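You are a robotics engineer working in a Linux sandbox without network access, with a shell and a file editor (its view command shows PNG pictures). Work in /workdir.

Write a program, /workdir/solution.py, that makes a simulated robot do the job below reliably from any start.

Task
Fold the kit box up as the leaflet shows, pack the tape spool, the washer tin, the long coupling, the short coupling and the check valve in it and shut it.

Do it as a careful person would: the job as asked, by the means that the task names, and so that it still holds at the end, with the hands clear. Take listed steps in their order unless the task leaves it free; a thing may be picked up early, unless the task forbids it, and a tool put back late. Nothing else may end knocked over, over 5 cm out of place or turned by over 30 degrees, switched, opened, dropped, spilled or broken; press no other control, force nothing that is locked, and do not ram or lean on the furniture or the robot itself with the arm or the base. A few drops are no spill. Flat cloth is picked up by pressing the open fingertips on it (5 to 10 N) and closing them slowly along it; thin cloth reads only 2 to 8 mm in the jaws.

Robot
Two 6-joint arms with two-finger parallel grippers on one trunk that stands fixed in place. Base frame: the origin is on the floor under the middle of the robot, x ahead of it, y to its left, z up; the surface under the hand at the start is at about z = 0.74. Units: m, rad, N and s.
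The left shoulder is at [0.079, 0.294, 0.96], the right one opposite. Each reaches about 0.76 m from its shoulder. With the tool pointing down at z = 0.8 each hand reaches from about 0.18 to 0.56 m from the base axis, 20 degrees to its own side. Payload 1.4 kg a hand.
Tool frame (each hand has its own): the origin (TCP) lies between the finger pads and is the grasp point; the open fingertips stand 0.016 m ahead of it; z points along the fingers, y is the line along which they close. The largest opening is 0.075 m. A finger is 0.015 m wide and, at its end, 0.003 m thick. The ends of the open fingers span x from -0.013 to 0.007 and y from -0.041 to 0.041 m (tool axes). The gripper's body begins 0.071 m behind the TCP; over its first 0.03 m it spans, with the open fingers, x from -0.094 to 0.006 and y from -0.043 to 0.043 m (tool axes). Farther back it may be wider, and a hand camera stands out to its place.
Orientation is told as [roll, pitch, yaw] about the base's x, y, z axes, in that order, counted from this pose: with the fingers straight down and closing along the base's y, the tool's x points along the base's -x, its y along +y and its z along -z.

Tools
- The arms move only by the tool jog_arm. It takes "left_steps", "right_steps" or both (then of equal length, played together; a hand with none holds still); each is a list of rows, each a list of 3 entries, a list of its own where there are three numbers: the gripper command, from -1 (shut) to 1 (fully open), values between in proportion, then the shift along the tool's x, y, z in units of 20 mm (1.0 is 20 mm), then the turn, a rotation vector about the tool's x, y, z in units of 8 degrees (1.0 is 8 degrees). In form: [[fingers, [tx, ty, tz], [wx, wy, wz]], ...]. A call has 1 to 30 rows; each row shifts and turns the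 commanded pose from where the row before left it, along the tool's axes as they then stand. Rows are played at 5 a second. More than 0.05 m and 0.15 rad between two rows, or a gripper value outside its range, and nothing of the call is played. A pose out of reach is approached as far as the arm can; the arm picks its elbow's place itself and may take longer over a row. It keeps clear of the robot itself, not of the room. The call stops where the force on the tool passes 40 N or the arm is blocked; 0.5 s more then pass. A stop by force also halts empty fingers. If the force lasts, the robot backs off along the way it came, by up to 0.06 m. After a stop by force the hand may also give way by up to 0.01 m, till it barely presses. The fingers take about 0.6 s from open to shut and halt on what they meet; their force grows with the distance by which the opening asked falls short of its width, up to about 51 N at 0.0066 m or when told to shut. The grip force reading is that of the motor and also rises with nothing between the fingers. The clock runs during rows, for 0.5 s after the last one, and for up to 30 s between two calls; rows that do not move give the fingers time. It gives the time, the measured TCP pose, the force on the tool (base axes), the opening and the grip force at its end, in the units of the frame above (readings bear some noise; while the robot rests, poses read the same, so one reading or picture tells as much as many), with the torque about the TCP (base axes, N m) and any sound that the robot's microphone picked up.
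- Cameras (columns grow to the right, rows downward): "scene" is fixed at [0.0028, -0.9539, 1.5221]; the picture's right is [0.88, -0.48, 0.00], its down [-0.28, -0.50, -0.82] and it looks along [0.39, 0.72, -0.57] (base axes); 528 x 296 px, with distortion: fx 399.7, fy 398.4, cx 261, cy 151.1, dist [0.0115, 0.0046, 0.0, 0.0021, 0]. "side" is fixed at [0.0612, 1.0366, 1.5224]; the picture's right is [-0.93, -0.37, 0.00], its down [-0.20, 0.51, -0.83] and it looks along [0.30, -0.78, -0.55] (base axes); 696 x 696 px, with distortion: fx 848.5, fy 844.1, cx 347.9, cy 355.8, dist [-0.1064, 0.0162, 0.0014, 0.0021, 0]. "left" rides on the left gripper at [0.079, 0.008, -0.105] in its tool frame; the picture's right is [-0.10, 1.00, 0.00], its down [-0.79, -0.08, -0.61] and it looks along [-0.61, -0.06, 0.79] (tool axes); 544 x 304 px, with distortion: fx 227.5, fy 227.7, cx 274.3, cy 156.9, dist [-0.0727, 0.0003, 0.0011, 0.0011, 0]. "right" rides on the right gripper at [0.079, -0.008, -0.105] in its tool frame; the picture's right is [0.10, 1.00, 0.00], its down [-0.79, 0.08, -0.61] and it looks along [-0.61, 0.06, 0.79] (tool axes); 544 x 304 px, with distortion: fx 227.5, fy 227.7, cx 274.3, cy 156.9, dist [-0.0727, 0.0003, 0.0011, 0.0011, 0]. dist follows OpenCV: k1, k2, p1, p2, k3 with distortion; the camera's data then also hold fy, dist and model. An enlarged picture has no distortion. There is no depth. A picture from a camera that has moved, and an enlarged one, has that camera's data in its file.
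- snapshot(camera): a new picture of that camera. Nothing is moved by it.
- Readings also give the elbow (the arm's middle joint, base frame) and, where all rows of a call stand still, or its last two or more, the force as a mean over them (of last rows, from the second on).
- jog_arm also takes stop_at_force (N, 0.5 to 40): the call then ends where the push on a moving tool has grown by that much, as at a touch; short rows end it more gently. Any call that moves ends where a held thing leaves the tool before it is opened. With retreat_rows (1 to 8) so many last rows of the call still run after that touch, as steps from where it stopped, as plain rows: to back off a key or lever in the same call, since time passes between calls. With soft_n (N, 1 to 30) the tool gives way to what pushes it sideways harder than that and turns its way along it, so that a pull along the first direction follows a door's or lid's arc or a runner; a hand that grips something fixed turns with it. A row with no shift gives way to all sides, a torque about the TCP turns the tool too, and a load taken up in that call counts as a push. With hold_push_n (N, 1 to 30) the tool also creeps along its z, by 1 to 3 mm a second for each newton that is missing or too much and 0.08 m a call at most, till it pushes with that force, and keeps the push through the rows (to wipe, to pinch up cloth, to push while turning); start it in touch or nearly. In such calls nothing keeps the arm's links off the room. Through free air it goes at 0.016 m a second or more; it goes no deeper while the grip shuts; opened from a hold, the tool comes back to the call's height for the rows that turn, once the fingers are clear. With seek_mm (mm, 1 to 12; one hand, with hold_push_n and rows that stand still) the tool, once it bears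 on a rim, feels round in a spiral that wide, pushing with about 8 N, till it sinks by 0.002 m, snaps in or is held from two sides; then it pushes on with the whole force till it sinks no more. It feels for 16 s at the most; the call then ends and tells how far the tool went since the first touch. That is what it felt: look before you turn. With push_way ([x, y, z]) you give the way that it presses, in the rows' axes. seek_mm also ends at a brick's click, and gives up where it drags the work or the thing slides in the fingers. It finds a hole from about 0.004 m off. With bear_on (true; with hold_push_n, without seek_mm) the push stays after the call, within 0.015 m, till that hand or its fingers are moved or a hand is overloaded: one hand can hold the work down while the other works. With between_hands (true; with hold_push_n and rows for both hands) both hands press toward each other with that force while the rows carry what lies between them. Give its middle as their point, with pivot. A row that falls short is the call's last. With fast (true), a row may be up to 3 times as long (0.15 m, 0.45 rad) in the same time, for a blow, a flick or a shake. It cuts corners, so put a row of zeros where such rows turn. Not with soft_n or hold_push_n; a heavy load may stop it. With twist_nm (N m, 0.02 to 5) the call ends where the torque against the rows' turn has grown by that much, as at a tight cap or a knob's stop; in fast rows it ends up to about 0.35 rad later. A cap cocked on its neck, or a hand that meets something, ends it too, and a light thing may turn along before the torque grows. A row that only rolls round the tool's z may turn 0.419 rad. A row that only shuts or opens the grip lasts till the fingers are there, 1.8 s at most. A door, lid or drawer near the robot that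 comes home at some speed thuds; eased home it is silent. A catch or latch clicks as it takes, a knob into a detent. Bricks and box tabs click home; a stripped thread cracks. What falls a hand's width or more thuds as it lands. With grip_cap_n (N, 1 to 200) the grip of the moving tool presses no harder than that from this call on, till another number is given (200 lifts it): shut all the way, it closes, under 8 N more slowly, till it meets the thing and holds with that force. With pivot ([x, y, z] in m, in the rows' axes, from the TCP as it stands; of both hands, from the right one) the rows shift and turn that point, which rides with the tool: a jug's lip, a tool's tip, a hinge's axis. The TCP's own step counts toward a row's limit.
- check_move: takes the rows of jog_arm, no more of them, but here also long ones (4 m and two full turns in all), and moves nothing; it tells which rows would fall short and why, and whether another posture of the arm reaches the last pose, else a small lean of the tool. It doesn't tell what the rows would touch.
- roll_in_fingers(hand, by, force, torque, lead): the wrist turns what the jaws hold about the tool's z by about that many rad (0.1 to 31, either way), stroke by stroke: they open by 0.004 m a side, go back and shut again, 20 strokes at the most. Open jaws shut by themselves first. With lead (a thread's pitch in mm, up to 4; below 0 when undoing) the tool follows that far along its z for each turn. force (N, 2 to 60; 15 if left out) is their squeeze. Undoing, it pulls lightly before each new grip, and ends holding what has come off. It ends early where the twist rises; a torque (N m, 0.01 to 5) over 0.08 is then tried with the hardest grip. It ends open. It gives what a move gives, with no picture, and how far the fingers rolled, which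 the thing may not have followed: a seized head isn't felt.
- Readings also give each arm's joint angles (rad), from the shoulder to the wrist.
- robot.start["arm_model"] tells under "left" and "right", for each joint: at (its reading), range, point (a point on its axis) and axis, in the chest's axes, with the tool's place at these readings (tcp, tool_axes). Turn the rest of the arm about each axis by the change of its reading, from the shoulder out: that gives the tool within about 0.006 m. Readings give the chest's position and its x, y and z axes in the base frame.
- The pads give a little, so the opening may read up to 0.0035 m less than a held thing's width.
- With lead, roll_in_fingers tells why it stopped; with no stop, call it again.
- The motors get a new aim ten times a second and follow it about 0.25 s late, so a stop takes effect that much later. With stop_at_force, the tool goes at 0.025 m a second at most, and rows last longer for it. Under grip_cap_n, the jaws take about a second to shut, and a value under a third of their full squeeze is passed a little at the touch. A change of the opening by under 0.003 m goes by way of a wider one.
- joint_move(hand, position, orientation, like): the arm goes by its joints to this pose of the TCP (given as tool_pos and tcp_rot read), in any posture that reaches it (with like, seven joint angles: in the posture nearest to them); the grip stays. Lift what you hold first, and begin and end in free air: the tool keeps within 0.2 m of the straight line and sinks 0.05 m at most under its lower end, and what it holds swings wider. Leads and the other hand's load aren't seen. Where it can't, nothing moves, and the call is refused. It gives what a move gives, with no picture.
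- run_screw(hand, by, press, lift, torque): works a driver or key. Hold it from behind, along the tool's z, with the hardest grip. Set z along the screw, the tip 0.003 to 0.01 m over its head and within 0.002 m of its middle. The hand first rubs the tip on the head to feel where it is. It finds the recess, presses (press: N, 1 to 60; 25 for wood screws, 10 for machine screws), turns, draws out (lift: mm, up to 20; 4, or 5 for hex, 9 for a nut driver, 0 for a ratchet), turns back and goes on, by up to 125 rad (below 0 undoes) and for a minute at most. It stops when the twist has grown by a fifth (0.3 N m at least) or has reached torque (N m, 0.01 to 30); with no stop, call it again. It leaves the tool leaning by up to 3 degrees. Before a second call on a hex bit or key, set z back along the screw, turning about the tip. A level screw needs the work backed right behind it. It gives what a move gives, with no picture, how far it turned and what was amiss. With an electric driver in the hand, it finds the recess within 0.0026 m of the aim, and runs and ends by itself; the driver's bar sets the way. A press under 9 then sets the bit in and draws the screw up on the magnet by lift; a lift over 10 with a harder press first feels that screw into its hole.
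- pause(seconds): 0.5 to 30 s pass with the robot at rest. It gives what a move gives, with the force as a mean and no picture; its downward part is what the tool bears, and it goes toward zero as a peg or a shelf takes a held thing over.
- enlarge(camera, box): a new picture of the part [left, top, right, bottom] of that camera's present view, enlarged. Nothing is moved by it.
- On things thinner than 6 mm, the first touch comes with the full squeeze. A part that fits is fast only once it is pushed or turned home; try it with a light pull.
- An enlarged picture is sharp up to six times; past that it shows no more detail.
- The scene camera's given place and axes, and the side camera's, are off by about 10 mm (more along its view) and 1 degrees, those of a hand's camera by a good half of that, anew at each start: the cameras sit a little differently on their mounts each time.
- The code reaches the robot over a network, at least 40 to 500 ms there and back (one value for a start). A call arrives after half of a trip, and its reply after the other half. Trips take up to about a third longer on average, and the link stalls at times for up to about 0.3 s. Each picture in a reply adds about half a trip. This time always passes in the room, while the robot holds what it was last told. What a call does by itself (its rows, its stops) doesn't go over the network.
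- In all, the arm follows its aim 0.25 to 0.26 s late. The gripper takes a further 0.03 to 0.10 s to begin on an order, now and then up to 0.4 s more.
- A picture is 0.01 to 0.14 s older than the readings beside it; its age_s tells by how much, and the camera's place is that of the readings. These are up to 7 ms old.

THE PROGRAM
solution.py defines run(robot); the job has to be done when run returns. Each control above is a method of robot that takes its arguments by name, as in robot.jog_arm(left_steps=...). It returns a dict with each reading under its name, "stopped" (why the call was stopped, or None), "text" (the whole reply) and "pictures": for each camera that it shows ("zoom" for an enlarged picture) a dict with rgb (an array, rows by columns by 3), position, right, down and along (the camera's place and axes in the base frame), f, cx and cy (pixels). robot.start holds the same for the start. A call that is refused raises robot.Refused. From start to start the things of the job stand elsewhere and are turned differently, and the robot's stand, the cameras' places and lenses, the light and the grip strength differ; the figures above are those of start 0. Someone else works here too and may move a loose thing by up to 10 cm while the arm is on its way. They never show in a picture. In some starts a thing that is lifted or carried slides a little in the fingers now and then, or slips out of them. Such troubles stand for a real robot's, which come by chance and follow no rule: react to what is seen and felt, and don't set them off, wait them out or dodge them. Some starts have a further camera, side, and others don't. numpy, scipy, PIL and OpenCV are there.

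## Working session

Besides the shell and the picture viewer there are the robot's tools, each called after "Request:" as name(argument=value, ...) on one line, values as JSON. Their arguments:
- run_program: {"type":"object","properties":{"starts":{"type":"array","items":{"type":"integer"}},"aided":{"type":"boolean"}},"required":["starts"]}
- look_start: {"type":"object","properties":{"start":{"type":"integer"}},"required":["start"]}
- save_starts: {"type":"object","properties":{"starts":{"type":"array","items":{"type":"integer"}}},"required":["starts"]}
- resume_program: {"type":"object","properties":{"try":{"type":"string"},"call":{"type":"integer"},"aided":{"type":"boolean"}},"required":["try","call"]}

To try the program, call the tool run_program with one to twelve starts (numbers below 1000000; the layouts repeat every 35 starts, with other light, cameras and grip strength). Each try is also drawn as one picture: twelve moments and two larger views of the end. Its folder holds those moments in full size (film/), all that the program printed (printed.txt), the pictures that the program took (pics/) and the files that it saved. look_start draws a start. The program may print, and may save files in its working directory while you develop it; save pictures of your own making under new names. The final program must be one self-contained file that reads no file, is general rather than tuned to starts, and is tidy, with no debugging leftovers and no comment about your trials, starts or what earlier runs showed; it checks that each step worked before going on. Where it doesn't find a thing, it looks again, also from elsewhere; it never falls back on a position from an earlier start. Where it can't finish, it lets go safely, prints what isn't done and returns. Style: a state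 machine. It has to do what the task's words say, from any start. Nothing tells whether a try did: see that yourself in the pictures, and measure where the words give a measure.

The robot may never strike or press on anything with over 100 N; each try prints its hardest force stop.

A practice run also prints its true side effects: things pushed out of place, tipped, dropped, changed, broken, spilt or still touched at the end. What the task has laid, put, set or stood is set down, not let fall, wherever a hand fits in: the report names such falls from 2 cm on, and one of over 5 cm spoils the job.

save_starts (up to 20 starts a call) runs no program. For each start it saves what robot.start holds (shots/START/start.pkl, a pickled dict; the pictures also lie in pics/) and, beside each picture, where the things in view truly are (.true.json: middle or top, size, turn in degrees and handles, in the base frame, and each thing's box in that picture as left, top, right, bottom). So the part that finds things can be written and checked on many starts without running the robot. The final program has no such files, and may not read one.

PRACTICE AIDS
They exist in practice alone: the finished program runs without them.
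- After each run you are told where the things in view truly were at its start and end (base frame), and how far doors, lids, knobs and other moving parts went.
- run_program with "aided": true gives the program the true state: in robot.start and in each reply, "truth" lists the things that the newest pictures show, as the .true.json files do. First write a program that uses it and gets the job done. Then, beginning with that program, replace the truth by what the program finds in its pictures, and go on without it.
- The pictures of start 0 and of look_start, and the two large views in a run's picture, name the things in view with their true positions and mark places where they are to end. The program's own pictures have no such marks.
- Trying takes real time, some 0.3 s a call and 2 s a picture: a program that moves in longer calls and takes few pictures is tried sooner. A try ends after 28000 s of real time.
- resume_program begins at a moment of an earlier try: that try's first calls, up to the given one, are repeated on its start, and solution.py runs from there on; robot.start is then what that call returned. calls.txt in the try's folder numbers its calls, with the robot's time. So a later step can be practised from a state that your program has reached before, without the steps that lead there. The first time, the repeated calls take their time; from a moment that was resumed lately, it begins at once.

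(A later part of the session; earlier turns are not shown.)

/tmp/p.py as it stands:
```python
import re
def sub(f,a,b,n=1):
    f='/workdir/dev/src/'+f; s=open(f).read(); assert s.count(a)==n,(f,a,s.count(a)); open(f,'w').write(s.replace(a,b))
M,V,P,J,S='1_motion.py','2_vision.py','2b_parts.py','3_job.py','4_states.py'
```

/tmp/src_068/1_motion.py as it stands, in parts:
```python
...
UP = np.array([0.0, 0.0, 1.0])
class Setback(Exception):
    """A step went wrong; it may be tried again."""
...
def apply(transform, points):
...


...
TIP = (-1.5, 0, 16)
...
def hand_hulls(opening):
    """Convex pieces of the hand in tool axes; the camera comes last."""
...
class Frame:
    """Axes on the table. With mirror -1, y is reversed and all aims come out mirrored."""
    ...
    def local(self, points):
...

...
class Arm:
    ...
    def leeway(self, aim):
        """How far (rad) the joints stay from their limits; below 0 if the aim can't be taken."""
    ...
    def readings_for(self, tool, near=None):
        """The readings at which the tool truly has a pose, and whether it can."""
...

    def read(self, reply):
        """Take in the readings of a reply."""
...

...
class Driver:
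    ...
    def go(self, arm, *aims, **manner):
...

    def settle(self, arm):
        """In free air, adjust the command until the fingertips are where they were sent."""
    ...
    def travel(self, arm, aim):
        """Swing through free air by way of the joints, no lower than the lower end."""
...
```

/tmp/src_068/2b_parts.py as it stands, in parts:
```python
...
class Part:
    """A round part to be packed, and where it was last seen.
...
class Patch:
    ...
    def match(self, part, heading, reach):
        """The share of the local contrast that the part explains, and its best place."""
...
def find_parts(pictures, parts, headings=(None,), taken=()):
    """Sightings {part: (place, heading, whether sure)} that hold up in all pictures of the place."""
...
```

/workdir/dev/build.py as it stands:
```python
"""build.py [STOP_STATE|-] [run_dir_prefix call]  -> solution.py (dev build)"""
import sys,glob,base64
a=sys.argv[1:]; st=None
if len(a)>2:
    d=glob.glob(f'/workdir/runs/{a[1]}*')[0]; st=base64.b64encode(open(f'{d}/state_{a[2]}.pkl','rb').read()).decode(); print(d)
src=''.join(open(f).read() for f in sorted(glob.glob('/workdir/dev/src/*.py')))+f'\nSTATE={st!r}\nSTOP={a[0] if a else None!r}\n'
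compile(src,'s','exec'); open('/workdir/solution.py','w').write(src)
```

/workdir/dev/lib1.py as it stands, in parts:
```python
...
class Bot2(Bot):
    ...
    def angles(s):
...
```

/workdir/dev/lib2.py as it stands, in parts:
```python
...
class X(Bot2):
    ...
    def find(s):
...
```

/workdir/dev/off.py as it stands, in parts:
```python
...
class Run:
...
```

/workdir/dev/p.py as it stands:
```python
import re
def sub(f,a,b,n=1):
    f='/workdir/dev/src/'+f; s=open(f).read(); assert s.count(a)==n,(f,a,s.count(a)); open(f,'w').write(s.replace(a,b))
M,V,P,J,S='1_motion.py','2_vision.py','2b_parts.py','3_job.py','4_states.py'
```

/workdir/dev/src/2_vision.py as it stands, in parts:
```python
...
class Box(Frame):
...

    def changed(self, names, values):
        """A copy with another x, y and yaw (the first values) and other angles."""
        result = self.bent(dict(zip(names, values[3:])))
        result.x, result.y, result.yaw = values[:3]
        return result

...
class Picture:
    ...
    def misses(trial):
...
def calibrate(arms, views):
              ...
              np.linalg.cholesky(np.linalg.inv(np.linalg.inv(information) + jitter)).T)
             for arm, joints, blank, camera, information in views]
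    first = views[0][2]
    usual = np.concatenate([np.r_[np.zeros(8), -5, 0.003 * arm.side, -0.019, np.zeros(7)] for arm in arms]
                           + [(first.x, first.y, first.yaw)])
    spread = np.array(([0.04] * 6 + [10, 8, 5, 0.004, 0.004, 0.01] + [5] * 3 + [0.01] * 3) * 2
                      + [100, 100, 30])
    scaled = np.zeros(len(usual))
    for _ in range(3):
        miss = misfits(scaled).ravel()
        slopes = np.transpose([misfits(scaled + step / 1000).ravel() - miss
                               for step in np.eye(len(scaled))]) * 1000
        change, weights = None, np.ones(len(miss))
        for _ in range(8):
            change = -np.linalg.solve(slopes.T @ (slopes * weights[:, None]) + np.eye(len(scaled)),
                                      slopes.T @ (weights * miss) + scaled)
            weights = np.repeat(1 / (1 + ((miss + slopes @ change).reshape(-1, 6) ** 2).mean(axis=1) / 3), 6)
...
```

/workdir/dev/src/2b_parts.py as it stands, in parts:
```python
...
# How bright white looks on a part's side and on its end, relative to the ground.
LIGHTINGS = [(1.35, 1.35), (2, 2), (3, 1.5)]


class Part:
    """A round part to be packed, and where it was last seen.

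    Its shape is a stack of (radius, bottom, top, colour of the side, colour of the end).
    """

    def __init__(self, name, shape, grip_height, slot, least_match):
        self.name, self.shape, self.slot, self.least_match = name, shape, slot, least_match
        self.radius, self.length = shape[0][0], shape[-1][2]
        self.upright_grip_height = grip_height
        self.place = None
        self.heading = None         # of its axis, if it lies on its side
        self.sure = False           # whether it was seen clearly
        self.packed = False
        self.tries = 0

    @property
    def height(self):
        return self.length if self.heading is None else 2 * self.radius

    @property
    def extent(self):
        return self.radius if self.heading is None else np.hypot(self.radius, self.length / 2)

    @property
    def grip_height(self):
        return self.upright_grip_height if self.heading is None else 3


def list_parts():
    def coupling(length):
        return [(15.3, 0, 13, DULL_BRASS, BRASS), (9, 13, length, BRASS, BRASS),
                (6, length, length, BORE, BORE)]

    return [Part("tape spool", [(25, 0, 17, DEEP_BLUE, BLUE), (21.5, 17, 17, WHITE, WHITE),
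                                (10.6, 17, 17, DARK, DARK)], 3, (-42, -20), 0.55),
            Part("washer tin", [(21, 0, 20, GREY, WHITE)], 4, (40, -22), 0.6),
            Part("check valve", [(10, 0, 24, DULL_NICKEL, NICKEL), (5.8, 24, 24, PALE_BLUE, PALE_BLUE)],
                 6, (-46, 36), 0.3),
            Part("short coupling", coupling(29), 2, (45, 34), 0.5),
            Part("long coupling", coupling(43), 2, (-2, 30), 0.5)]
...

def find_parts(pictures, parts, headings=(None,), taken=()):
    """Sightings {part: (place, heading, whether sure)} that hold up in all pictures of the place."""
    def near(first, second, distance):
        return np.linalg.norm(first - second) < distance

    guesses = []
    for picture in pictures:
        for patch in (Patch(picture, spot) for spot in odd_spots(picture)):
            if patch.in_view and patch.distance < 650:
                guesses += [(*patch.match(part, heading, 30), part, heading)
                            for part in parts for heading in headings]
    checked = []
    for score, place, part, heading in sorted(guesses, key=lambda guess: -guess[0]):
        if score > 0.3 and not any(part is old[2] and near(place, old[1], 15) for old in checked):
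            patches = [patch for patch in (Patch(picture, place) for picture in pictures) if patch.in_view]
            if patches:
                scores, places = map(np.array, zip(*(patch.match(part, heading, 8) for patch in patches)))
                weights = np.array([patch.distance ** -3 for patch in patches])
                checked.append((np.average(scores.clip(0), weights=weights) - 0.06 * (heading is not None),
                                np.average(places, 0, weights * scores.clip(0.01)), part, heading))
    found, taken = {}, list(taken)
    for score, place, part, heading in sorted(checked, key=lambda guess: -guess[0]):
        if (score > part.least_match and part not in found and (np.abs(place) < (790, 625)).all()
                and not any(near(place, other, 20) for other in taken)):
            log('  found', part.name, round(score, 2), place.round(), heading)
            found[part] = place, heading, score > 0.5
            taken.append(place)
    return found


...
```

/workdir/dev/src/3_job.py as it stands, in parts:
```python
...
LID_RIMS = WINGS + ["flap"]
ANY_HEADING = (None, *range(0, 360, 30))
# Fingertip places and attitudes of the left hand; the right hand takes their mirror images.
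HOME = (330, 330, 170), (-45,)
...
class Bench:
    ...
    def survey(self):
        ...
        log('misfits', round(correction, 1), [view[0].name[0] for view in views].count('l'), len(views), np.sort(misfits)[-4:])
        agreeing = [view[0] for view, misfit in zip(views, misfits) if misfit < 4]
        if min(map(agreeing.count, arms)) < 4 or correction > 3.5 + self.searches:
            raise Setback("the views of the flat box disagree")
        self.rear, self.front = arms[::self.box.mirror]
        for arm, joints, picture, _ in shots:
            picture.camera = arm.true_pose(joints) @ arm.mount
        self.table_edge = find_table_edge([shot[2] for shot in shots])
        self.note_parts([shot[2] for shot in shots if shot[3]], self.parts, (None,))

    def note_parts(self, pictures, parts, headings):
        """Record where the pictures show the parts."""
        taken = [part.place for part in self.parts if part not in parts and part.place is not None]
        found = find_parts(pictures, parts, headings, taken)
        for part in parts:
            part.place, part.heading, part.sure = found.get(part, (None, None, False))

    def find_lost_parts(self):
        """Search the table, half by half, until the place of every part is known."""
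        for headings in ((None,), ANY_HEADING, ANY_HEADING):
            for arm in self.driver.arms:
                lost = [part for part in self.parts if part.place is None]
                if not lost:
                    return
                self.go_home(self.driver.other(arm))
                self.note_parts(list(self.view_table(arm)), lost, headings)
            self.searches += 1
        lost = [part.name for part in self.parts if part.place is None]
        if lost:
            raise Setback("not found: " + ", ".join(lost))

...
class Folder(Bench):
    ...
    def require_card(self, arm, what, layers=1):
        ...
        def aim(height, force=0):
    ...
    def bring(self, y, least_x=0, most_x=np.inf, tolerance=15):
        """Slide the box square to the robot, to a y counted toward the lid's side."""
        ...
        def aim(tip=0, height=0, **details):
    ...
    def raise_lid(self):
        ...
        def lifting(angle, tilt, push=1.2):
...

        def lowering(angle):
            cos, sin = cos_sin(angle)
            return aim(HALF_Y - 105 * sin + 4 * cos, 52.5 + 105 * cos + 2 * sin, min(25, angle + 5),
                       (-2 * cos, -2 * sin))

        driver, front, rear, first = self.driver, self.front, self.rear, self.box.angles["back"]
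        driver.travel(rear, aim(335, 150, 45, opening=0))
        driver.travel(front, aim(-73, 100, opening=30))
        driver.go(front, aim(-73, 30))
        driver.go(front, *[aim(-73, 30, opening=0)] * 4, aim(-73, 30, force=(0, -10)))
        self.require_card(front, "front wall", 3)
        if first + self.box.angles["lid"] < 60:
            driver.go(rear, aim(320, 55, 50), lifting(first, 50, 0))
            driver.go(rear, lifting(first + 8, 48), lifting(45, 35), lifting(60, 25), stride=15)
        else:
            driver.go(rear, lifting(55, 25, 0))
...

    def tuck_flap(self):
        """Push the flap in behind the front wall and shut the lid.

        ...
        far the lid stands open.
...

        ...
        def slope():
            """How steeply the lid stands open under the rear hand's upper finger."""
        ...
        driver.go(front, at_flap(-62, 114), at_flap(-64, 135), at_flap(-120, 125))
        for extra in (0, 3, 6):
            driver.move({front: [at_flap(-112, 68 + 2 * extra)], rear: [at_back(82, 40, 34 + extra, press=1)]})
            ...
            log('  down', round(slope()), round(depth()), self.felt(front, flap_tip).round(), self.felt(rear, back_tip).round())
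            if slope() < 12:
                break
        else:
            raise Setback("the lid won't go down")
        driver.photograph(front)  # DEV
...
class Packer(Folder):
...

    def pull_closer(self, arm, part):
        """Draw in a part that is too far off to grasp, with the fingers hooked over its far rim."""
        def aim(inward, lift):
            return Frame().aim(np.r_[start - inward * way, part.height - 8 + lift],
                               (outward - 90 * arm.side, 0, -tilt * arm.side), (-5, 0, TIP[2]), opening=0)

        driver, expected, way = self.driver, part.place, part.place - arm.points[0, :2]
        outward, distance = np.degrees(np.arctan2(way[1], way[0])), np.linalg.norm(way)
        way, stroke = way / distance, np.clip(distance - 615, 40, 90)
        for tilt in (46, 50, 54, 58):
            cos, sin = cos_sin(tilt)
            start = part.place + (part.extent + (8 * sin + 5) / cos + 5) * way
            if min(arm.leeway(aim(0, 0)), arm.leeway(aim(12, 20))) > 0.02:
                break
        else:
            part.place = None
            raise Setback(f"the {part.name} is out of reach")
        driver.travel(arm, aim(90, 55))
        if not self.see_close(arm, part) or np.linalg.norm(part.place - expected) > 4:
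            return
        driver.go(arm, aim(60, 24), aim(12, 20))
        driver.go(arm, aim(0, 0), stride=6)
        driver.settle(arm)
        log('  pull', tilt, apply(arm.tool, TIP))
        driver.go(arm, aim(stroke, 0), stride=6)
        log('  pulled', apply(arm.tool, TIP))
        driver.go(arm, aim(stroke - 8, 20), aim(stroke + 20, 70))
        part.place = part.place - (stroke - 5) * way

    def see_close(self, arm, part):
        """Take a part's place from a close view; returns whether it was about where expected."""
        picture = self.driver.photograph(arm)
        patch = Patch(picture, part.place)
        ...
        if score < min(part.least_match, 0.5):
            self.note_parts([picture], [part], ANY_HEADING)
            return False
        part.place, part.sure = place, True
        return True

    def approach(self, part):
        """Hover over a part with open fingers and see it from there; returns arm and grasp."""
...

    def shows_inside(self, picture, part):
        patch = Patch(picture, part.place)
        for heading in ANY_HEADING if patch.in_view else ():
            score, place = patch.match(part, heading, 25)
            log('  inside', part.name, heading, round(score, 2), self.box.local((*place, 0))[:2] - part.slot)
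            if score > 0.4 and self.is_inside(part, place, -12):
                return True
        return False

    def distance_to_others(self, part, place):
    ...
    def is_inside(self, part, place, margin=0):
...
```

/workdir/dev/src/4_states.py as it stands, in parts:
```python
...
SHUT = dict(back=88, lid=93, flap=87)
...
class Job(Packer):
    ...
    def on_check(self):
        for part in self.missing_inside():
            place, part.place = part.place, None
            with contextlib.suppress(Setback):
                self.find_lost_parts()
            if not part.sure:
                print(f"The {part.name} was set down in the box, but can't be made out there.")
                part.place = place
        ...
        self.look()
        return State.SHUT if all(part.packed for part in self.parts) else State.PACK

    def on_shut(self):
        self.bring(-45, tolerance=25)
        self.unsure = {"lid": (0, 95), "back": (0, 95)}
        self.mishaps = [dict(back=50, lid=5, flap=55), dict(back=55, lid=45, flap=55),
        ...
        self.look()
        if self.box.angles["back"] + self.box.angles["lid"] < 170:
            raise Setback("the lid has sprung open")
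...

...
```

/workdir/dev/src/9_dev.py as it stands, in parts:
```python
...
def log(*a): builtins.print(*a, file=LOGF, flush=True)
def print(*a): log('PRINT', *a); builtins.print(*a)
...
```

```bash
cd /workdir; python - <<'E'
exec(open('/workdir/dev/p.py').read())
sub(P,'''        self.packed = False
''','''        self.misses = []            # (place, whether upright) of where it has since proved not to be
        self.packed = False
''')
sub(P,'''        return self.upright_grip_height if self.heading is None else 3
''','''        return self.upright_grip_height if self.heading is None else 3

    def lose(self):
        self.misses.append((self.place, self.heading is None))
        self.place = None

    def doubt(self, place, heading):
        """How much speaks against a sighting. A part topples only near where it went missing."""
        doubt = 0.15 * sum(np.linalg.norm(place - miss) < 20 and upright == (heading is None)
                           for miss, upright in self.misses)
        if heading is None:
            return doubt
        return doubt + 0.06 + np.linalg.norm(place - self.misses[0][0]) / 2000 if self.misses else 1
''')
sub(P,'''LIGHTINGS = [(1.35, 1.35), (2, 2), (3, 1.5)]
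''','''LIGHTINGS = [(1.35, 1.35), (2, 2), (3, 1.5)]
HEADINGS = (None, *range(0, 360, 30))
''')
sub(J,'''ANY_HEADING = (None, *range(0, 360, 30))
''','')
sub(P,'''def find_parts(pictures, parts, headings=(None,), taken=()):''','''def find_parts(pictures, parts, taken=()):''')
sub(P,'''                            for part in parts for heading in headings]''','''                            for part in parts for heading in HEADINGS
                            if part.doubt(patch.middle[:2], heading) < 0.35]''')
sub(P,''' - 0.06 * (heading is not None),''',''' - part.doubt(place, heading),''')
sub(J,'''self.parts, (None,))''','''self.parts)''')
sub(J,'''    def note_parts(self, pictures, parts, headings):''','''    def note_parts(self, pictures, parts):''')
sub(J,'''find_parts(pictures, parts, headings, taken)''','''find_parts(pictures, parts, taken)''')
sub(J,'''        for headings in ((None,), ANY_HEADING, ANY_HEADING):''','''        for _ in range(3):''')
sub(J,'''lost, headings)''','''lost)''')
sub(J,'''            part.place = None
            raise Setback(f"the {part.name} is out of reach")''','''            part.lose()
            raise Setback(f"the {part.name} is out of reach")''')
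sub(J,'''            self.note_parts([picture], [part], ANY_HEADING)
            return False
        part.place, part.sure = place, True''','''            part.lose()
            self.note_parts([picture], [part])
            return False
        part.place, part.sure, part.misses = place, True, []''')
sub(J,'''        for heading in ANY_HEADING if patch.in_view else ():
            score, place = patch.match(part, heading, 25)
            log('  inside', part.name, heading, round(score, 2), self.box.local((*place, 0))[:2] - part.slot)
            if score > 0.4 and self.is_inside(part, place, -12):
                return True
        return False
''','''        log('  inside', part.name, patch.in_view and round(patch.match(part, part.heading, 15)[0], 2))
        return patch.in_view and patch.match(part, part.heading, 15)[0] > -0.3
''')
sub(J,'''    def shows_inside(self, picture, part):
''','''    def shows_inside(self, picture, part):
        """Whether the part's place looks more like the part than like bare card."""
''')
sub(S,'''            place, part.place = part.place, None
            with contextlib.suppress(Setback):
                self.find_lost_parts()
            if not part.sure:
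                print''','''            place = part.place
            try:
                self.approach(part)
            except Setback:
                print''')
E
cat > dev/e36.py <<'E'
exec(open('/workdir/dev/off.py').read())
R=Run('068_start10'); job=R.job; arm=job.driver.arms[0]
np.set_printoptions(precision=3)
print(arm.limits, arm.offsets, arm.points[0]); 
tr=R.pics[-1]['truth']; print({k:np.round(v['centre'],3) for k,v in tr.items() if 'centre' in v and 'kit box ' not in k})
place=np.array([752,217.]); way=place-arm.points[0,:2]; d=np.linalg.norm(way); way/=d; outward=np.degrees(np.arctan2(way[1],way[0])); print(d)
def maxreach(f):
    out=[]
    for crit in (lambda a:arm.leeway(a)>0.02, lambda a:arm.readings_for(a.tool)[1]):
        r=[r for r in range(500,850,3) if crit(f(arm.points[0,:2]+r*way))]
        out+=[(min(r),max(r)) if r else None]
    return out, arm.readings_for(f(arm.points[0,:2]+max(r)*way).tool)[0] if r else None
for lean in (36,42,46,50,54,58):
    f=lambda p:Frame().aim((*p,8),(outward,lean))
    print('lean',lean,*maxreach(f),[round(apply(f(place).tool,h)[:,2].min()) for h in hand_hulls(60)[-4:]])
for tilt in (46,50,54,58,62,66):
    f=lambda p:Frame().aim((*p,12),(outward-90,0,-tilt),(-5,0,16))
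    print('tilt',tilt,*maxreach(f),[round(apply(f(place).tool,h)[:,2].min()) for h in hand_hulls(0)[-4:]])
E
python dev/e36.py
```

```text
[[-2.583  3.019]
 [-1.536  2.059]
 [ 0.035  3.054]
 [-1.536  1.536]
 [ 0.035  3.107]
 [-2.059  2.059]] [ 0.     0.013 -0.008 -0.04  -0.002 -0.012] [ 60.  300.  179.1]
{'kit box': array([ 0.384, -0.033,  0.741]), 'tape spool': array([ 0.341, -0.055,  0.751]), 'washer tin': array([0.752, 0.217, 0.75 ]), 'long coupling': array([ 0.379, -0.008,  0.764]), 'short coupling': array([ 0.431, -0.002,  0.757]), 'check valve': array([0.336, 0.   , 0.755])}
696.9598266758278
lean 36 [(500, 638), (500, 641)] [0.116 1.504 0.293 0.752 1.566 0.011] [74, 102, 64, 39]
lean 42 [(500, 662), (500, 665)] [0.116 1.528 0.297 0.618 1.566 0.012] [68, 96, 49, 23]
lean 46 [(500, 677), (500, 680)] [0.116 1.549 0.295 0.529 1.566 0.012] [63, 91, 39, 12]
lean 50 [(500, 692), (500, 695)] [0.117 1.585 0.265 0.452 1.567 0.013] [58, 86, 29, 1]
lean 54 [(500, 704), (500, 707)] [0.117 1.605 0.273 0.354 1.567 0.013] [53, 81, 18, -9]
lean 58 [(500, 716), (500, 719)] [0.117 1.655 0.223 0.284 1.567 0.014] [48, 76, 8, -20]
tilt 46 [(500, 704), (500, 707)] [ 0.183  1.573  0.35   0.45   1.614 -1.511] [36, 65, 95, 76]
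tilt 50 [(500, 716), (500, 719)] [ 0.183  1.652  0.242  0.41   1.617 -1.514] [30, 58, 88, 69]
tilt 54 [(500, 725), (500, 728)] [ 0.183  1.637  0.329  0.268  1.62  -1.517] [23, 51, 81, 62]
tilt 58 [(500, 734), (500, 737)] [ 0.183  1.719  0.218  0.225  1.623 -1.521] [16, 44, 73, 55]
tilt 62 [(500, 740), (500, 743)] [ 0.183  1.711  0.298  0.084  1.625 -1.524] [9, 36, 65, 47]
tilt 66 [(500, 746), (500, 749)] [ 0.183  1.782  0.217  0.023  1.628 -1.528] [2, 29, 57, 40]
```

```bash
cd /workdir; python - <<'E'
s=open('/workdir/dev/src/3_job.py').read()
a=s.index('    def pull_closer'); b=s.index('    def see_close')
s=s[:a]+'''    def pull_closer(self, arm, part):
        """Draw in a part that is too far off to grasp, with the shut fingers laid on its far rim."""
        def aim(beyond, lift, press=0):
            return Frame().aim(np.r_[part.place, part.height + lift] + beyond * way,
                               (outward - 90 * arm.side, 0, -tilt * arm.side), (-5, 0, TIP[2]),
                               force=-press * (UP + way / 2), opening=0)

        driver, expected, way = self.driver, part.place, np.r_[part.place - arm.points[0, :2], 0]
        outward, distance = np.degrees(np.arctan2(way[1], way[0])), np.linalg.norm(way)
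        way, stroke = way / distance, np.clip(distance - 625, 35, 90)
        for overlap, tilt in itertools.product((11, 6, 1, -4, -9), (46, 52, 58)):
            rim = part.extent + overlap
            if arm.leeway(aim(rim + 4, -3)) > 0.02:
                break
        else:
            part.lose()
            raise Setback(f"the {part.name} is out of reach")
        driver.travel(arm, aim(-50, 50))
        if not self.see_close(arm, part) or np.linalg.norm(part.place - expected) > 4:
            return
        driver.go(arm, aim(-20, 20), aim(rim, 14))
        driver.settle(arm)
        driver.go(arm, aim(rim, -3), aim(rim - 4, -3, 2), stride=5)
        log('  pull', tilt, rim, apply(arm.tool, TIP))
        driver.go(arm, aim(rim - stroke, -3, 2), stride=5)
        log('  pulled', apply(arm.tool, TIP))
        driver.go(arm, aim(rim - stroke, 20), aim(-stroke, 70))
        part.place = part.place - stroke * way[:2]

'''+s[b:]
open('/workdir/dev/src/3_job.py','w').write(s)
E
grep -nE "== PACK|out of reach" runs/068_start10/log.txt | head -4; cat > dev/src/9z_test.py <<'E'
Part.misses = []
E
python dev/dry.py 10:190
```

```text
302:== PACK call 512 clock 1363.7 real 1320
309:== PACK call 525 clock 1403.7 real 1359
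310:PRINT While packing the parts: the washer tin is out of reach.
311:== PACK call 531 clock 1414.7 real 1366
===== 10:190
views 8
views 8
pulled washer tin [680.6 225.6]
The box is folded, packed and shut.
  sim s 1232 {'SURVEY': 96, 'CLEAR': 52, 'CREASE_SI': 148, 'FOLD_SIDE': 92, 'FOLD_EARS': 170, 'CREASE_FR': 28, 'ROLL_FRON': 64, 'CREASE_LI': 190, 'FOLD_LID': 93, 'CREASE_BA': 34, 'PACK': 157, 'CHECK': 15, 'SHUT': 93} real 33
```

```bash
cd /workdir; python dev/build.py - 068_start10 525
```

```text
/workdir/runs/068_start10
```

Request:
resume_program(try="068_start10", call=525, aided=true)

```text
start 10: the program ran to its end; ended at 1717 s after 120 calls; force stops 0; side effects: none; picture: runs/069_start10/film.png
truly, at the start (base frame, m): kit box middle [0.486, -0.128, 0.741], turned 6.0 degrees; tape spool middle [0.432, 0.244, 0.748], turned 88.0 degrees; kit box inside top [0.486, -0.126, 0.743], turned 6.0 degrees; washer tin middle [0.752, 0.217, 0.75], turned -67.0 degrees; long coupling middle [0.338, -0.443, 0.761], turned 40.0 degrees; short coupling middle [0.314, -0.197, 0.754], turned -21.0 degrees; check valve middle [0.407, -0.378, 0.752], turned -154.0 degrees; kit box left front ear middle [0.38, -0.241, 0.741], turned to -0.0 degrees (shut 90.0, open 0.0); kit box inner wall middle [0.502, -0.286, 0.741], turned to -0.0 degrees (shut 90.0, open 0.0); kit box wall top middle [0.499, -0.258, 0.741], turned to -0.0 degrees (shut 90.0, open 0.0); kit box left lid wing middle [0.361, 0.064, 0.741], turned to 0.0 degrees (shut 90.0, open 0.0); kit box front wall middle [0.496, -0.229, 0.741], turned to -0.0 degrees (shut 90.0, open 0.0); kit box left back ear middle [0.36, -0.038, 0.741], turned to 0.0 degrees (shut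 90.0, open 0.0); kit box left side middle [0.37, -0.139, 0.741], turned to 0.0 degrees (shut 90.0, open 0.0); kit box lid middle [0.467, 0.071, 0.741], turned to 0.0 degrees (shut 90.0, open 0.0); kit box back wall middle [0.476, -0.026, 0.741], turned to -0.0 degrees (shut 90.0, open 0.0)
truly, at the end (base frame, m): kit box middle [0.391, -0.044, 0.741], turned 0.0 degrees; tape spool middle [0.348, -0.067, 0.751], turned 150.0 degrees; kit box inside top [0.391, -0.042, 0.743], turned 0.0 degrees; washer tin middle [0.43, -0.065, 0.753], turned -120.0 degrees; long coupling middle [0.385, -0.016, 0.764], turned 90.0 degrees; short coupling middle [0.431, -0.011, 0.757], turned 51.0 degrees; check valve middle [0.341, -0.009, 0.755], turned -34.0 degrees; kit box wall top middle [0.392, -0.117, 0.793], turned to 82.4 degrees (shut 90.0, open 0.0); kit box left front ear middle [0.329, -0.118, 0.767], turned to 89.6 degrees (shut 90.0, open 0.0); kit box front wall middle [0.392, -0.121, 0.767], turned to 89.5 degrees (shut 90.0, open 0.0); kit box inner wall middle [0.392, -0.114, 0.768], turned to 96.7 degrees (shut 90.0, open 0.0); kit box lid flap middle [0.392, -0.109, 0.766], turned to 85.1 degrees (shut 90.0, open 0.0); kit box right front ear middle [0.454, -0.117, 0.767], turned to 89.6 degrees (shut 90.0, open 0.0); kit box left side middle [0.3, -0.044, 0.767], turned to 89.7 degrees (shut 90.0, open 0.0); kit box lid middle [0.391, -0.037, 0.79], turned to 94.7 degrees (shut 90.0, open 0.0); kit box left lid wing middle [0.305, -0.04, 0.77], turned to 92.4 degrees (shut 90.0, open 0.0)
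truly, parts that move: kit box left front ear turns from 90 (shut) to 0 (open) degrees: -0 at the start, -78.9 to 150.6 on the way, 89.6 at the end; kit box inner wall turns from 90 (shut) to 0 (open) degrees: -0 at the start, -0 to 110.1 on the way, 96.7 at the end; kit box wall top turns from 90 (shut) to 0 (open) degrees: -0 at the start, -0 to 98.2 on the way, 82.4 at the end; kit box left lid wing turns from 90 (shut) to 0 (open) degrees: 0 at the start, 0 to 172 on the way, 92.4 at the end; kit box front wall turns from 90 (shut) to 0 (open) degrees: -0 at the start, -0.1 to 90.7 on the way, 89.5 at the end; kit box left back ear turns from 90 (shut) to 0 (open) degrees: 0 at the start, -78.9 to 148.5 on the way, 89.5 at the end; kit box left side turns from 90 (shut) to 0 (open) degrees: 0 at the start, 0 to 161.6 on the way, 89.7 at the end; kit box lid turns from 90 (shut) to 0 (open) degrees: 0 at the start, -1 to 94.7 on the way, 94.7 at the end
The box is folded, packed and shut.
```

```bash
cd /workdir; python dev/lg.py 069_start10 '== PACK' - 120
```

```text
==525 | 526pul front=90 top=83 inner=96 back=16 flap=52 Sn=89 Wn=93 EnF=90 EnB=82 Sf=89 Wf=94 EfF=90 EfB=81 x=384 y=-35 | close-up washer tin 0.77 [751. 217.2] | pull 58 32 [779.1 215.6 16.6] | part 534 pull_closer washer tin [689 229 10] | pulled [714. 227.8 17.2] | close-up washer tin 0.71 [685.1 228. ] | grip washer tin 40.80 24.5 | part 543 transfer washer tin [416 -45 85] | part 544 transfer washer tin [424 -56 19] | ==546 | close-up check valve 0.52 [ 407.2 -378.3] | grip check valve 19.5 22.3 | part 554 transfer check valve [340 -2 85] | part 555 transfer check valve [338 -3 22] | part 558 transfer check valve [335 0 15] | ==558 | close-up short coupling 0.76 [ 495.6 -386.7] | grip short coupling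 31.9 23.5 | part 567 transfer short coupling [426 -6 88] | part 568 transfer short coupling [425 -7 21] | 572tra x=386 | ==572 | close-up long coupling 0.8 [ 338.8 -443.8] | grip long coupling 33.4 25.5 | part 578 transfer long coupling [380 -7 91] | part 579 transfer long coupling [380 -7 28] | ==584 | ==584 | inside tape spool 0.57 | inside washer tin 0.72 | inside check valve 0.86 | inside short coupling 0.19 | inside long coupling 0.58 | FIT#0 0.88 386.4 -37.2 0.3 (387 -35 0) back=14(15) | ==591 | 595rai y=-38 | 597rai lid=10 | part 600 raise_lid tape spool [348 -67 11] | part 600 raise_lid check valve [340 -10 15] | part 600 raise_lid long coupling [384 -16 24] | 600rai x=391 y=-44 yaw=2 | 601rai lid=59 | 602tuc back=90 | 603tuc lid=74 | 604tuc back=86 EnB=89 EfB=89 | part 608 tuck_flap washer tin [432 -58 13] | 608tuc lid=72 y=-40 | before tuck 19.45 [ 0.1 -111.6 66.8] [-2.8 84.7 35.6] | tuck 19 -24 [ -1. -88. 67.] [-3. 84. 35.] | 613tuc flap=60 x=393 | tuck 19 -20 [ -1. -84. 62.] [-3. 83. 35.] | 614tuc back=89 lid=67 flap=77 | tuck 21 -9 [ -2. -76. 58.] [-1. 81. 37.] | 615tuc lid=65 flap=84 | tuck 22 -4 [ -2. -72. 57.] [-1. 80. 38.] | part 616 tuck_flap short coupling [432 -5 17] | tuck 22 -3 [ -2. -71. 57.] [-1. 80. 38.] | 617tuc flap=86 | tuck 23 -2 [ -2. -71. 57.] [-1. 79. 38.] | 618tuc flap=90 | tuck 24 4 [ -1. -67. 58.] [ 0. 77. 40.] | 619tuc back=84 flap=53 | before tuck 26.79 [ 0.3 -111.6 73.2] [-0.4 83. 39.6] | 621tuc lid=67 | tuck 27 -22 [ -0. -89. 71.] [-1. 82. 40.] | tuck 27 -12 [ 0. -80. 67.] [-1. 81. 39.] | 623tuc flap=64 | tuck 27 -8 [ -0. -76. 61.] [-1. 80. 39.] | 624tuc back=88 lid=60 flap=82 | tuck 29 1 [ -0. -69. 59.] [-1. 78. 41.] | 625tuc back=90 lid=57 flap=96 | tuck 31 10 [ -1. -61. 59.] [-0. 76. 42.] | 627tuc lid=62 flap=102 | down 25 12 [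 -2. -59. 51.] [ 0. 77. 43.] | 628tuc lid=64 | down 22 12 [ -3. -59. 48.] [ 0. 77. 42.] | part 629 tuck_flap washer tin [431 -66 13] | part 629 tuck_flap short coupling [432 -12 17] | 629tuc lid=67 flap=111 y=-46 | down 19 15 [ -5. -60. 45.] [ 1. 73. 41.] | 630tuc lid=71 | down 14 12 [ -6. -62. 42.] [ 0. 73. 40.] | down 13 11 [ -6. -63. 41.] [ 0. 74. 42.] | 632tuc back=87 lid=83 flap=108 | down 7 8 [ -6. -63. 41.] [-1. 77. 36.] | 634tuc flap=92 | 636tuc back=89 lid=94 flap=86 x=391 y=-44 yaw=0 | pressed [ -4.5 -58.9 49. ] | FIT#1 0.83 389.8 -45.0 0.4 (391 -44 0) | PRINT The box is folded, packed and shut. | END clock 1717.2 real 323
```

```bash
cd /workdir; rm dev/src/9z_test.py; cat > dev/sh.py <<'E'
import glob,re,sys
for d in sorted(sum((glob.glob('/workdir/runs/'+p) for p in sys.argv[1:]),[])):
    t=open(d+'/log.txt').read(); i=t.find('== SHUT')
    if i<0: continue
    st={}
    for l in t[:i].split('\n'):
        if l.startswith('    .'): st.update(re.findall(r'(\w+)=(-?\d+)',l))
    o=[f"b{st.get('back')} f{st.get('flap')} W{st.get('Wn')},{st.get('Wf')} E{st.get('EnB')},{st.get('EfB')}:"]; last=None
    for l in t[i:].split('\n'):
        if l.startswith('    .'): st.update(re.findall(r'(\w+)=(-?\d+)',l))
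        w=l.split()
        if not w: continue
        s=f"{st.get('back')}/{st.get('lid')}/{st.get('flap')}"
        if last and w[0] in('before','down','pressed','PRINT') and w[0]!=last[0]: o.append(last[1]); last=None
        if w[0]=='before': o.append(f'B[{float(w[2]):.0f} {s}]'); n=0
        if w[0] in('tuck','down'): n=n+1 if last else 1; last=(w[0],f'{w[0][0]}{n}[{w[1]},{w[2]} {s}]')
        if w[0]=='pressed': o.append('P '+s)
        if w[0]=='PRINT': o.append(l[-22:])
    print(d[14:].replace('_start','.'),*o)
E
python dev/sh.py '06[3-9]*'
```

```text
064.13 b14 f51 W93,95 E82,81: B[19 88/74/51] t7[26,24 90/63/118] d6[8,10 87/83/107] P 87/94/86 lded, packed and shut.
066.2 b12 f51 W92,93 E81,80: B[17 90/68/51] t5[21,9 90/64/111] d4[10,4 90/73/111] P 87/94/86 lded, packed and shut.
068.1 b17 f51 W93,95 E82,81: B[21 86/69/51] t6[25,14 90/60/110] d5[12,9 90/71/110] P 89/94/86 lded, packed and shut.
068.11 b14 f51 W92,93 E81,80: B[19 86/73/52] t7[22,-3 90/66/84] B[26 84/66/52] t7[33,21 89/55/108] d6[8,11 86/81/111] P 90/93/87 lded, packed and shut.
068.14 b15 f52 W93,92 E82,80: B[19 86/74/52] t7[22,0 90/66/94] B[26 84/66/53] t5[29,10 90/58/101] d6[12,8 90/70/112] P 86/95/85 lded, packed and shut.
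068.7 b16 fNone W92,93 E81,80: B[37 90/88/-1] t3[37,12 90/88/-1] d6[15,9 90/88/-1] the lid won't go down. B[19 53/57/0] t4[20,16 60/57/0] d3[-5,9 50/54/0] P 50/54/0 e lid has sprung open. B[21 15/46/71] t4[20,15 15/46/71] d2[6,13 15/46/71] P 15/46/71 e lid has sprung open. B[18 15/46/70] t4[18,13 15/46/70] d2[2,10 15/46/70] P 15/46/70 e lid has sprung open. one: shutting the lid.
068.9 b17 f52 W93,95 E82,81: B[22 86/71/54] t7[25,-3 90/64/83] B[27 84/67/52] t5[31,13 89/58/99] d6[8,10 87/82/109] P 87/95/85 lded, packed and shut.
069.10 b16 f52 W93,94 E82,81: B[19 86/72/52] t7[24,4 89/65/90] B[27 84/65/53] t5[31,10 90/57/96] d6[7,8 87/83/108] P 89/94/86 lded, packed and shut.
```

```bash
cd /workdir; python - <<'E'
exec(open('/workdir/dev/p.py').read())
s=open('/workdir/dev/src/3_job.py').read()
a=s.index('        driver.travel(front, aim(-73, 100, opening=30))'); b=s.index('    def tuck_flap')
s=s[:a]+'''        upright = [lifting(75, 12), lifting(90, 0), lowering(0), lowering(10)]
        backing = [aim(-100, 42, -35, opening=0), aim(-83, 38, -35)]
        if self.box.lid_angle < 60:
            driver.travel(front, aim(-73, 100, opening=30))
            driver.go(front, aim(-73, 30))
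            driver.go(front, *[aim(-73, 30, opening=0)] * 4, aim(-73, 30, force=(0, -10)))
            self.require_card(front, "front wall", 3)
            driver.go(rear, aim(320, 55, 50), lifting(first, 50, 0))
            driver.go(rear, lifting(first + 8, 48), lifting(45, 35), lifting(60, 25), *upright, stride=15)
            driver.go(front, aim(-73, 30), *[aim(-73, 30, opening=30)] * 3, aim(-75, 68), aim(-115, 68, -30),
                      *backing)
        else:
            driver.travel(front, aim(-125, 68, -35, opening=0))
            driver.go(front, *backing)
            driver.go(rear, lifting(50, 25, 0), *upright, stride=15)
        driver.go(rear, *map(lowering, (25, 40, 50, 62)))

'''+s[b:]
open('/workdir/dev/src/3_job.py','w').write(s)
sub(V,'''    def changed(self, names, values):''','''    @property
    def lid_angle(self):
        """0 when the lid lies flat on the table, 180 when it is shut."""
        return self.angles["back"] + self.angles["lid"]

    def changed(self, names, values):''')
sub(S,'''        self.bring(-45, tolerance=25)
''','''        if self.box.lid_angle < 100:
            self.bring(-45, tolerance=25)
''')
sub(S,'''self.box.angles["back"] + self.box.angles["lid"] < 170''','''self.box.lid_angle < 170''')
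sub(J,'for extra in (0, 3, 6):','for extra in (3, 6, 9):')
sub(J,'''            if slope() < 12:
                break
        else:
            raise''','''            if slope() < 11:
                break
        if slope() > 18:
            raise''')
E
cat > dev/src/9z_test.py <<'E'
_log = log; SEEN = {}
def log(*a):
    _log(*a); k = str(a[0]).strip(); SEEN[k] = SEEN.get(k, 0) + 1
    mode = int(abs(ROBOT.start['left_tool_pos'][0]) * 1e4) % 3
    if (mode, k, SEEN[k]) in ((1, 'tuck', 3), (2, 'down', 1)):
        raise Setback("INJECTED")
E
python dev/build.py -; rm dev/src/9z_test.py; python dev/dry.py 17:300
```

```text
===== 17:300
views 8
views 8
The box is folded, packed and shut.
  sim s 1282 {'SURVEY': 99, 'CLEAR': 47, 'CREASE_SI': 180, 'FOLD_SIDE': 93, 'FOLD_EARS': 169, 'CREASE_FR': 28, 'ROLL_FRON': 63, 'CREASE_LI': 229, 'FOLD_LID': 93, 'CREASE_BA': 34, 'PACK': 143, 'CHECK': 13, 'SHUT': 91} real 33
```

Request:
run_program(starts=[35,37,41,42,48,51,52,53,54,38,39,7], aided=true)

```text
start 35: the program ran to its end; ended at 4259 s after 1623 calls; force stops 0; side effects: none; picture: runs/070_start35/film.png
truly, at the start (base frame, m): kit box middle [0.442, -0.006, 0.741], turned 0.0 degrees; tape spool middle [0.572, 0.346, 0.748], turned -151.0 degrees; kit box inside top [0.442, -0.004, 0.743], turned 0.0 degrees; washer tin middle [0.383, 0.366, 0.75], turned -132.0 degrees; long coupling middle [0.387, -0.314, 0.761], turned -140.0 degrees; short coupling middle [0.331, -0.245, 0.754], turned 6.0 degrees; check valve middle [0.627, -0.122, 0.752], turned -135.0 degrees; kit box left lid wing middle [0.335, 0.196, 0.741], turned to 0.0 degrees (shut 90.0, open 0.0); kit box left back ear middle [0.325, 0.096, 0.741], turned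 to 0.0 degrees (shut 90.0, open 0.0); kit box lid middle [0.442, 0.193, 0.741], turned to 0.0 degrees (shut 90.0, open 0.0); kit box back wall middle [0.442, 0.096, 0.741], turned to -0.0 degrees (shut 90.0, open 0.0); kit box lid flap middle [0.442, 0.286, 0.741], turned to 0.0 degrees (shut 90.0, open 0.0); kit box left front ear middle [0.325, -0.109, 0.741], turned to -0.0 degrees (shut 90.0, open 0.0); kit box left side middle [0.325, -0.006, 0.741], turned to 0.0 degrees (shut 90.0, open 0.0); kit box inner wall middle [0.442, -0.166, 0.741], turned to -0.0 degrees (shut 90.0, open 0.0); kit box wall top middle [0.442, -0.137, 0.741], turned to -0.0 degrees (shut 90.0, open 0.0)
truly, at the end (base frame, m): kit box middle [0.384, -0.039, 0.741], turned 0.0 degrees; tape spool middle [0.339, -0.06, 0.751], turned -107.0 degrees; kit box inside top [0.384, -0.038, 0.743], turned 0.0 degrees; washer tin middle [0.424, -0.061, 0.753], turned 152.0 degrees; long coupling middle [0.381, -0.009, 0.764], turned -128.0 degrees; short coupling middle [0.427, -0.006, 0.757], turned 71.0 degrees; check valve middle [0.334, -0.003, 0.755], turned -70.0 degrees; kit box lid flap middle [0.385, 0.234, 0.81], turned to 50.7 degrees (shut 90.0, open 0.0); kit box left lid wing middle [0.299, 0.154, 0.793], turned to 92.5 degrees (shut 90.0, open 0.0); kit box lid middle [0.385, 0.156, 0.773], turned to -0.8 degrees (shut 90.0, open 0.0); kit box wall top middle [0.384, -0.113, 0.793], turned to 77.7 degrees (shut 90.0, open 0.0); kit box right lid wing middle [0.471, 0.154, 0.793], turned to 92.5 degrees (shut 90.0, open 0.0); kit box left front ear middle [0.322, -0.113, 0.767], turned to 89.6 degrees (shut 90.0, open 0.0); kit box front wall middle [0.384, -0.116, 0.767],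 turned to 89.6 degrees (shut 90.0, open 0.0); kit box inner wall middle [0.384, -0.109, 0.769], turned to 101.3 degrees (shut 90.0, open 0.0); kit box right front ear middle [0.447, -0.113, 0.768], turned to 89.6 degrees (shut 90.0, open 0.0)
truly, parts that move: kit box left lid wing turns from 90 (shut) to 0 (open) degrees: 0 at the start, 0 to 172 on the way, 92.5 at the end; kit box left back ear turns from 90 (shut) to 0 (open) degrees: 0 at the start, -78.1 to 149.6 on the way, 81.7 at the end; kit box lid turns from 90 (shut) to 0 (open) degrees: 0 at the start, -0.8 to 0.2 on the way, -0.8 at the end; kit box back wall turns from 90 (shut) to 0 (open) degrees: -0 at the start, -1.6 to 48.2 on the way, 15.4 at the end; kit box lid flap turns from 90 (shut) to 0 (open) degrees: 0 at the start, 0 to 99.9 on the way, 50.7 at the end; kit box left front ear turns from 90 (shut) to 0 (open) degrees: -0 at the start, -78.2 to 149.8 on the way, 89.6 at the end; kit box left side turns from 90 (shut) to 0 (open) degrees: 0 at the start, 0 to 161.1 on the way, 89.1 at the end; kit box inner wall turns from 90 (shut) to 0 (open) degrees: -0 at the start, -0 to 112.8 on the way, 101.3 at the end
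While packing the parts: a move fell short.
While packing the parts: not found: short coupling.
While packing the parts: not found: short coupling.
While packing the parts: not found: short coupling.
While packing the parts: not found: short coupling.
While packing the parts: not found: short coupling.
While packing the parts: not found: short coupling.
While packing the parts: not found: short coupling.
While packing the parts: not found: short coupling.
While packing the parts: not found: short coupling.
While packing the parts: not found: short coupling.
While packing the parts: not found: short coupling.
While packing the parts: not found: short coupling.
While packing the parts: not found: short coupling.
Not done: packing the parts; checking the contents; shutting the lid.

start 37: the program ran to its end; ended at 1849 s after 701 calls; force stops 0; side effects: none; picture: runs/070_start37/film.png
truly, at the start (base frame, m): kit box middle [0.494, 0.02, 0.741], turned -34.0 degrees; tape spool middle [0.355, 0.328, 0.748], turned 127.0 degrees; kit box inside top [0.495, 0.022, 0.743], turned -34.0 degrees; washer tin middle [0.531, 0.412, 0.75], turned 124.0 degrees; long coupling middle [0.34, -0.276, 0.761], turned 71.0 degrees; short coupling middle [0.668, -0.191, 0.754], turned 60.0 degrees; check valve middle [0.645, -0.287, 0.752], turned -26.0 degrees; kit box left side middle [0.397, 0.086, 0.741], turned to 0.0 degrees (shut 90.0, open 0.0); kit box left front ear middle [0.34, 0.001, 0.741], turned to -0.0 degrees (shut 90.0, open 0.0); kit box left back ear middle [0.454, 0.17, 0.741], turned to 0.0 degrees (shut 90.0, open 0.0); kit box left lid wing middle [0.519, 0.248, 0.741], turned to 0.0 degrees (shut 90.0, open 0.0); kit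 box front wall middle [0.437, -0.064, 0.741], turned to -0.0 degrees (shut 90.0, open 0.0); kit box back wall middle [0.552, 0.105, 0.741], turned to -0.0 degrees (shut 90.0, open 0.0); kit box wall top middle [0.421, -0.088, 0.741], turned to -0.0 degrees (shut 90.0, open 0.0); kit box inner wall middle [0.405, -0.112, 0.741], turned to -0.0 degrees (shut 90.0, open 0.0); kit box lid middle [0.606, 0.186, 0.741], turned to 0.0 degrees (shut 90.0, open 0.0)
truly, at the end (base frame, m): kit box middle [0.388, -0.05, 0.741], turned -2.0 degrees; tape spool middle [0.34, -0.068, 0.751], turned 162.0 degrees; kit box inside top [0.388, -0.049, 0.743], turned -2.0 degrees; washer tin middle [0.426, -0.072, 0.753], turned 45.0 degrees; long coupling middle [0.382, -0.018, 0.764], turned 85.0 degrees; short coupling middle [0.43, -0.018, 0.757], turned 125.0 degrees; check valve middle [0.338, -0.01, 0.755], turned 89.0 degrees; kit box wall top middle [0.385, -0.124, 0.793], turned to 81.3 degrees (shut 90.0, open 0.0); kit box left front ear middle [0.323, -0.121, 0.767], turned to 89.6 degrees (shut 90.0, open 0.0); kit box front wall middle [0.385, -0.127, 0.767], turned to 89.5 degrees (shut 90.0, open 0.0); kit box inner wall middle [0.385, -0.12, 0.768], turned to 97.8 degrees (shut 90.0, open 0.0); kit box lid flap middle [0.385, -0.115, 0.766], turned to 85.2 degrees (shut 90.0, open 0.0); kit box right front ear middle [0.447, -0.126, 0.767], turned to 89.6 degrees (shut 90.0, open 0.0); kit box lid middle [0.388, -0.043, 0.79], turned to 94.6 degrees (shut 90.0, open 0.0); kit box left side middle [0.296, -0.046, 0.767], turned to 89.7 degrees (shut 90.0, open 0.0); kit box left lid wing middle [0.302, -0.042, 0.77], turned to 91.8 degrees (shut 90.0, open 0.0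)
truly, parts that move: kit box left side turns from 90 (shut) to 0 (open) degrees: 0 at the start, 0 to 160.9 on the way, 89.7 at the end; kit box left front ear turns from 90 (shut) to 0 (open) degrees: -0 at the start, -77.9 to 149.9 on the way, 89.6 at the end; kit box left back ear turns from 90 (shut) to 0 (open) degrees: 0 at the start, -77.9 to 149 on the way, 89.5 at the end; kit box left lid wing turns from 90 (shut) to 0 (open) degrees: 0 at the start, 0 to 172 on the way, 91.8 at the end; kit box front wall turns from 90 (shut) to 0 (open) degrees: -0 at the start, -0.1 to 90.7 on the way, 89.5 at the end; kit box back wall turns from 90 (shut) to 0 (open) degrees: -0 at the start, -1.4 to 90.5 on the way, 87.7 at the end; kit box wall top turns from 90 (shut) to 0 (open) degrees: -0 at the start, -0 to 97.6 on the way, 81.3 at the end; kit box inner wall turns from 90 (shut) to 0 (open) degrees: -0 at the start, -0 to 110.1 on the way, 97.8 at the end
While clearing room to fold: a move fell short.
While shutting the lid: INJECTED.
The box is folded, packed and shut.

start 41: the program ran to its end; ended at 1406 s after 604 calls; force stops 1, the hardest at 40 N; side effects: none; picture: runs/070_start41/film.png
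truly, at the start (base frame, m): kit box middle [0.482, -0.125, 0.741], turned -27.0 degrees; tape spool middle [0.341, 0.121, 0.748], turned 146.0 degrees; kit box inside top [0.483, -0.123, 0.743], turned -27.0 degrees; washer tin middle [0.601, 0.276, 0.75], turned -132.0 degrees; long coupling middle [0.324, -0.37, 0.761], turned -15.0 degrees; short coupling middle [0.686, -0.358, 0.754], turned 121.0 degrees; check valve middle [0.349, -0.453, 0.752], turned -12.0 degrees; kit box left front ear middle [0.332, -0.164, 0.741], turned to -0.0 degrees (shut 90.0, open 0.0); kit box inner wall middle [0.411, -0.267, 0.741], turned to -0.0 degrees (shut 90.0, open 0.0); kit box wall top middle [0.423, -0.242, 0.741], turned to -0.0 degrees (shut 90.0, open 0.0); kit box front wall middle [0.436, -0.216, 0.741], turned to -0.0 degrees (shut 90.0, open 0.0); kit box left side middle [0.378, -0.072, 0.741], turned to 0.0 degrees (shut 90.0, open 0.0); kit box left back ear middle [0.424, 0.019, 0.741], turned to 0.0 degrees (shut 90.0, open 0.0); kit box right front ear middle [0.541, -0.269, 0.741], turned to -0.0 degrees (shut 90.0, open 0.0); kit box left lid wing middle [0.478, 0.104, 0.741], turned to 0.0 degrees (shut 90.0, open 0.0); kit box back wall middle [0.528, -0.033, 0.741], turned to -0.0 degrees (shut 90.0, open 0.0)
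truly, at the end (base frame, m): kit box middle [0.39, -0.044, 0.741], turned 0.0 degrees; tape spool middle [0.346, -0.065, 0.751], turned -132.0 degrees; kit box inside top [0.39, -0.042, 0.743], turned 0.0 degrees; washer tin middle [0.431, -0.067, 0.753], turned 165.0 degrees; long coupling middle [0.381, -0.016, 0.764], turned 23.0 degrees; short coupling middle [0.432, -0.002, 0.757], turned -134.0 degrees; kit box wall top middle [0.39, -0.117, 0.793], turned to 78.3 degrees (shut 90.0, open 0.0); kit box left front ear middle [0.327, -0.117, 0.767], turned to 89.6 degrees (shut 90.0, open 0.0); kit box front wall middle [0.39, -0.121, 0.767], turned to 89.6 degrees (shut 90.0, open 0.0); kit box inner wall middle [0.39, -0.114, 0.769], turned to 100.7 degrees (shut 90.0, open 0.0); kit box lid flap middle [0.39, -0.109, 0.766], turned to 85.4 degrees (shut 90.0, open 0.0); kit box right front ear middle [0.452, -0.118, 0.767], turned to 89.6 degrees (shut 90.0, open 0.0); kit box left side middle [0.298, -0.044, 0.767], turned to 89.7 degrees (shut 90.0, open 0.0); kit box lid middle [0.39, -0.037, 0.79], turned to 94.4 degrees (shut 90.0, open 0.0); kit box left lid wing middle [0.304, -0.039, 0.77], turned to 91.2 degrees (shut 90.0, open 0.0); kit box left back ear middle [0.327, 0.03, 0.767], turned to 89.5 degrees (shut 90.0, open 0.0)
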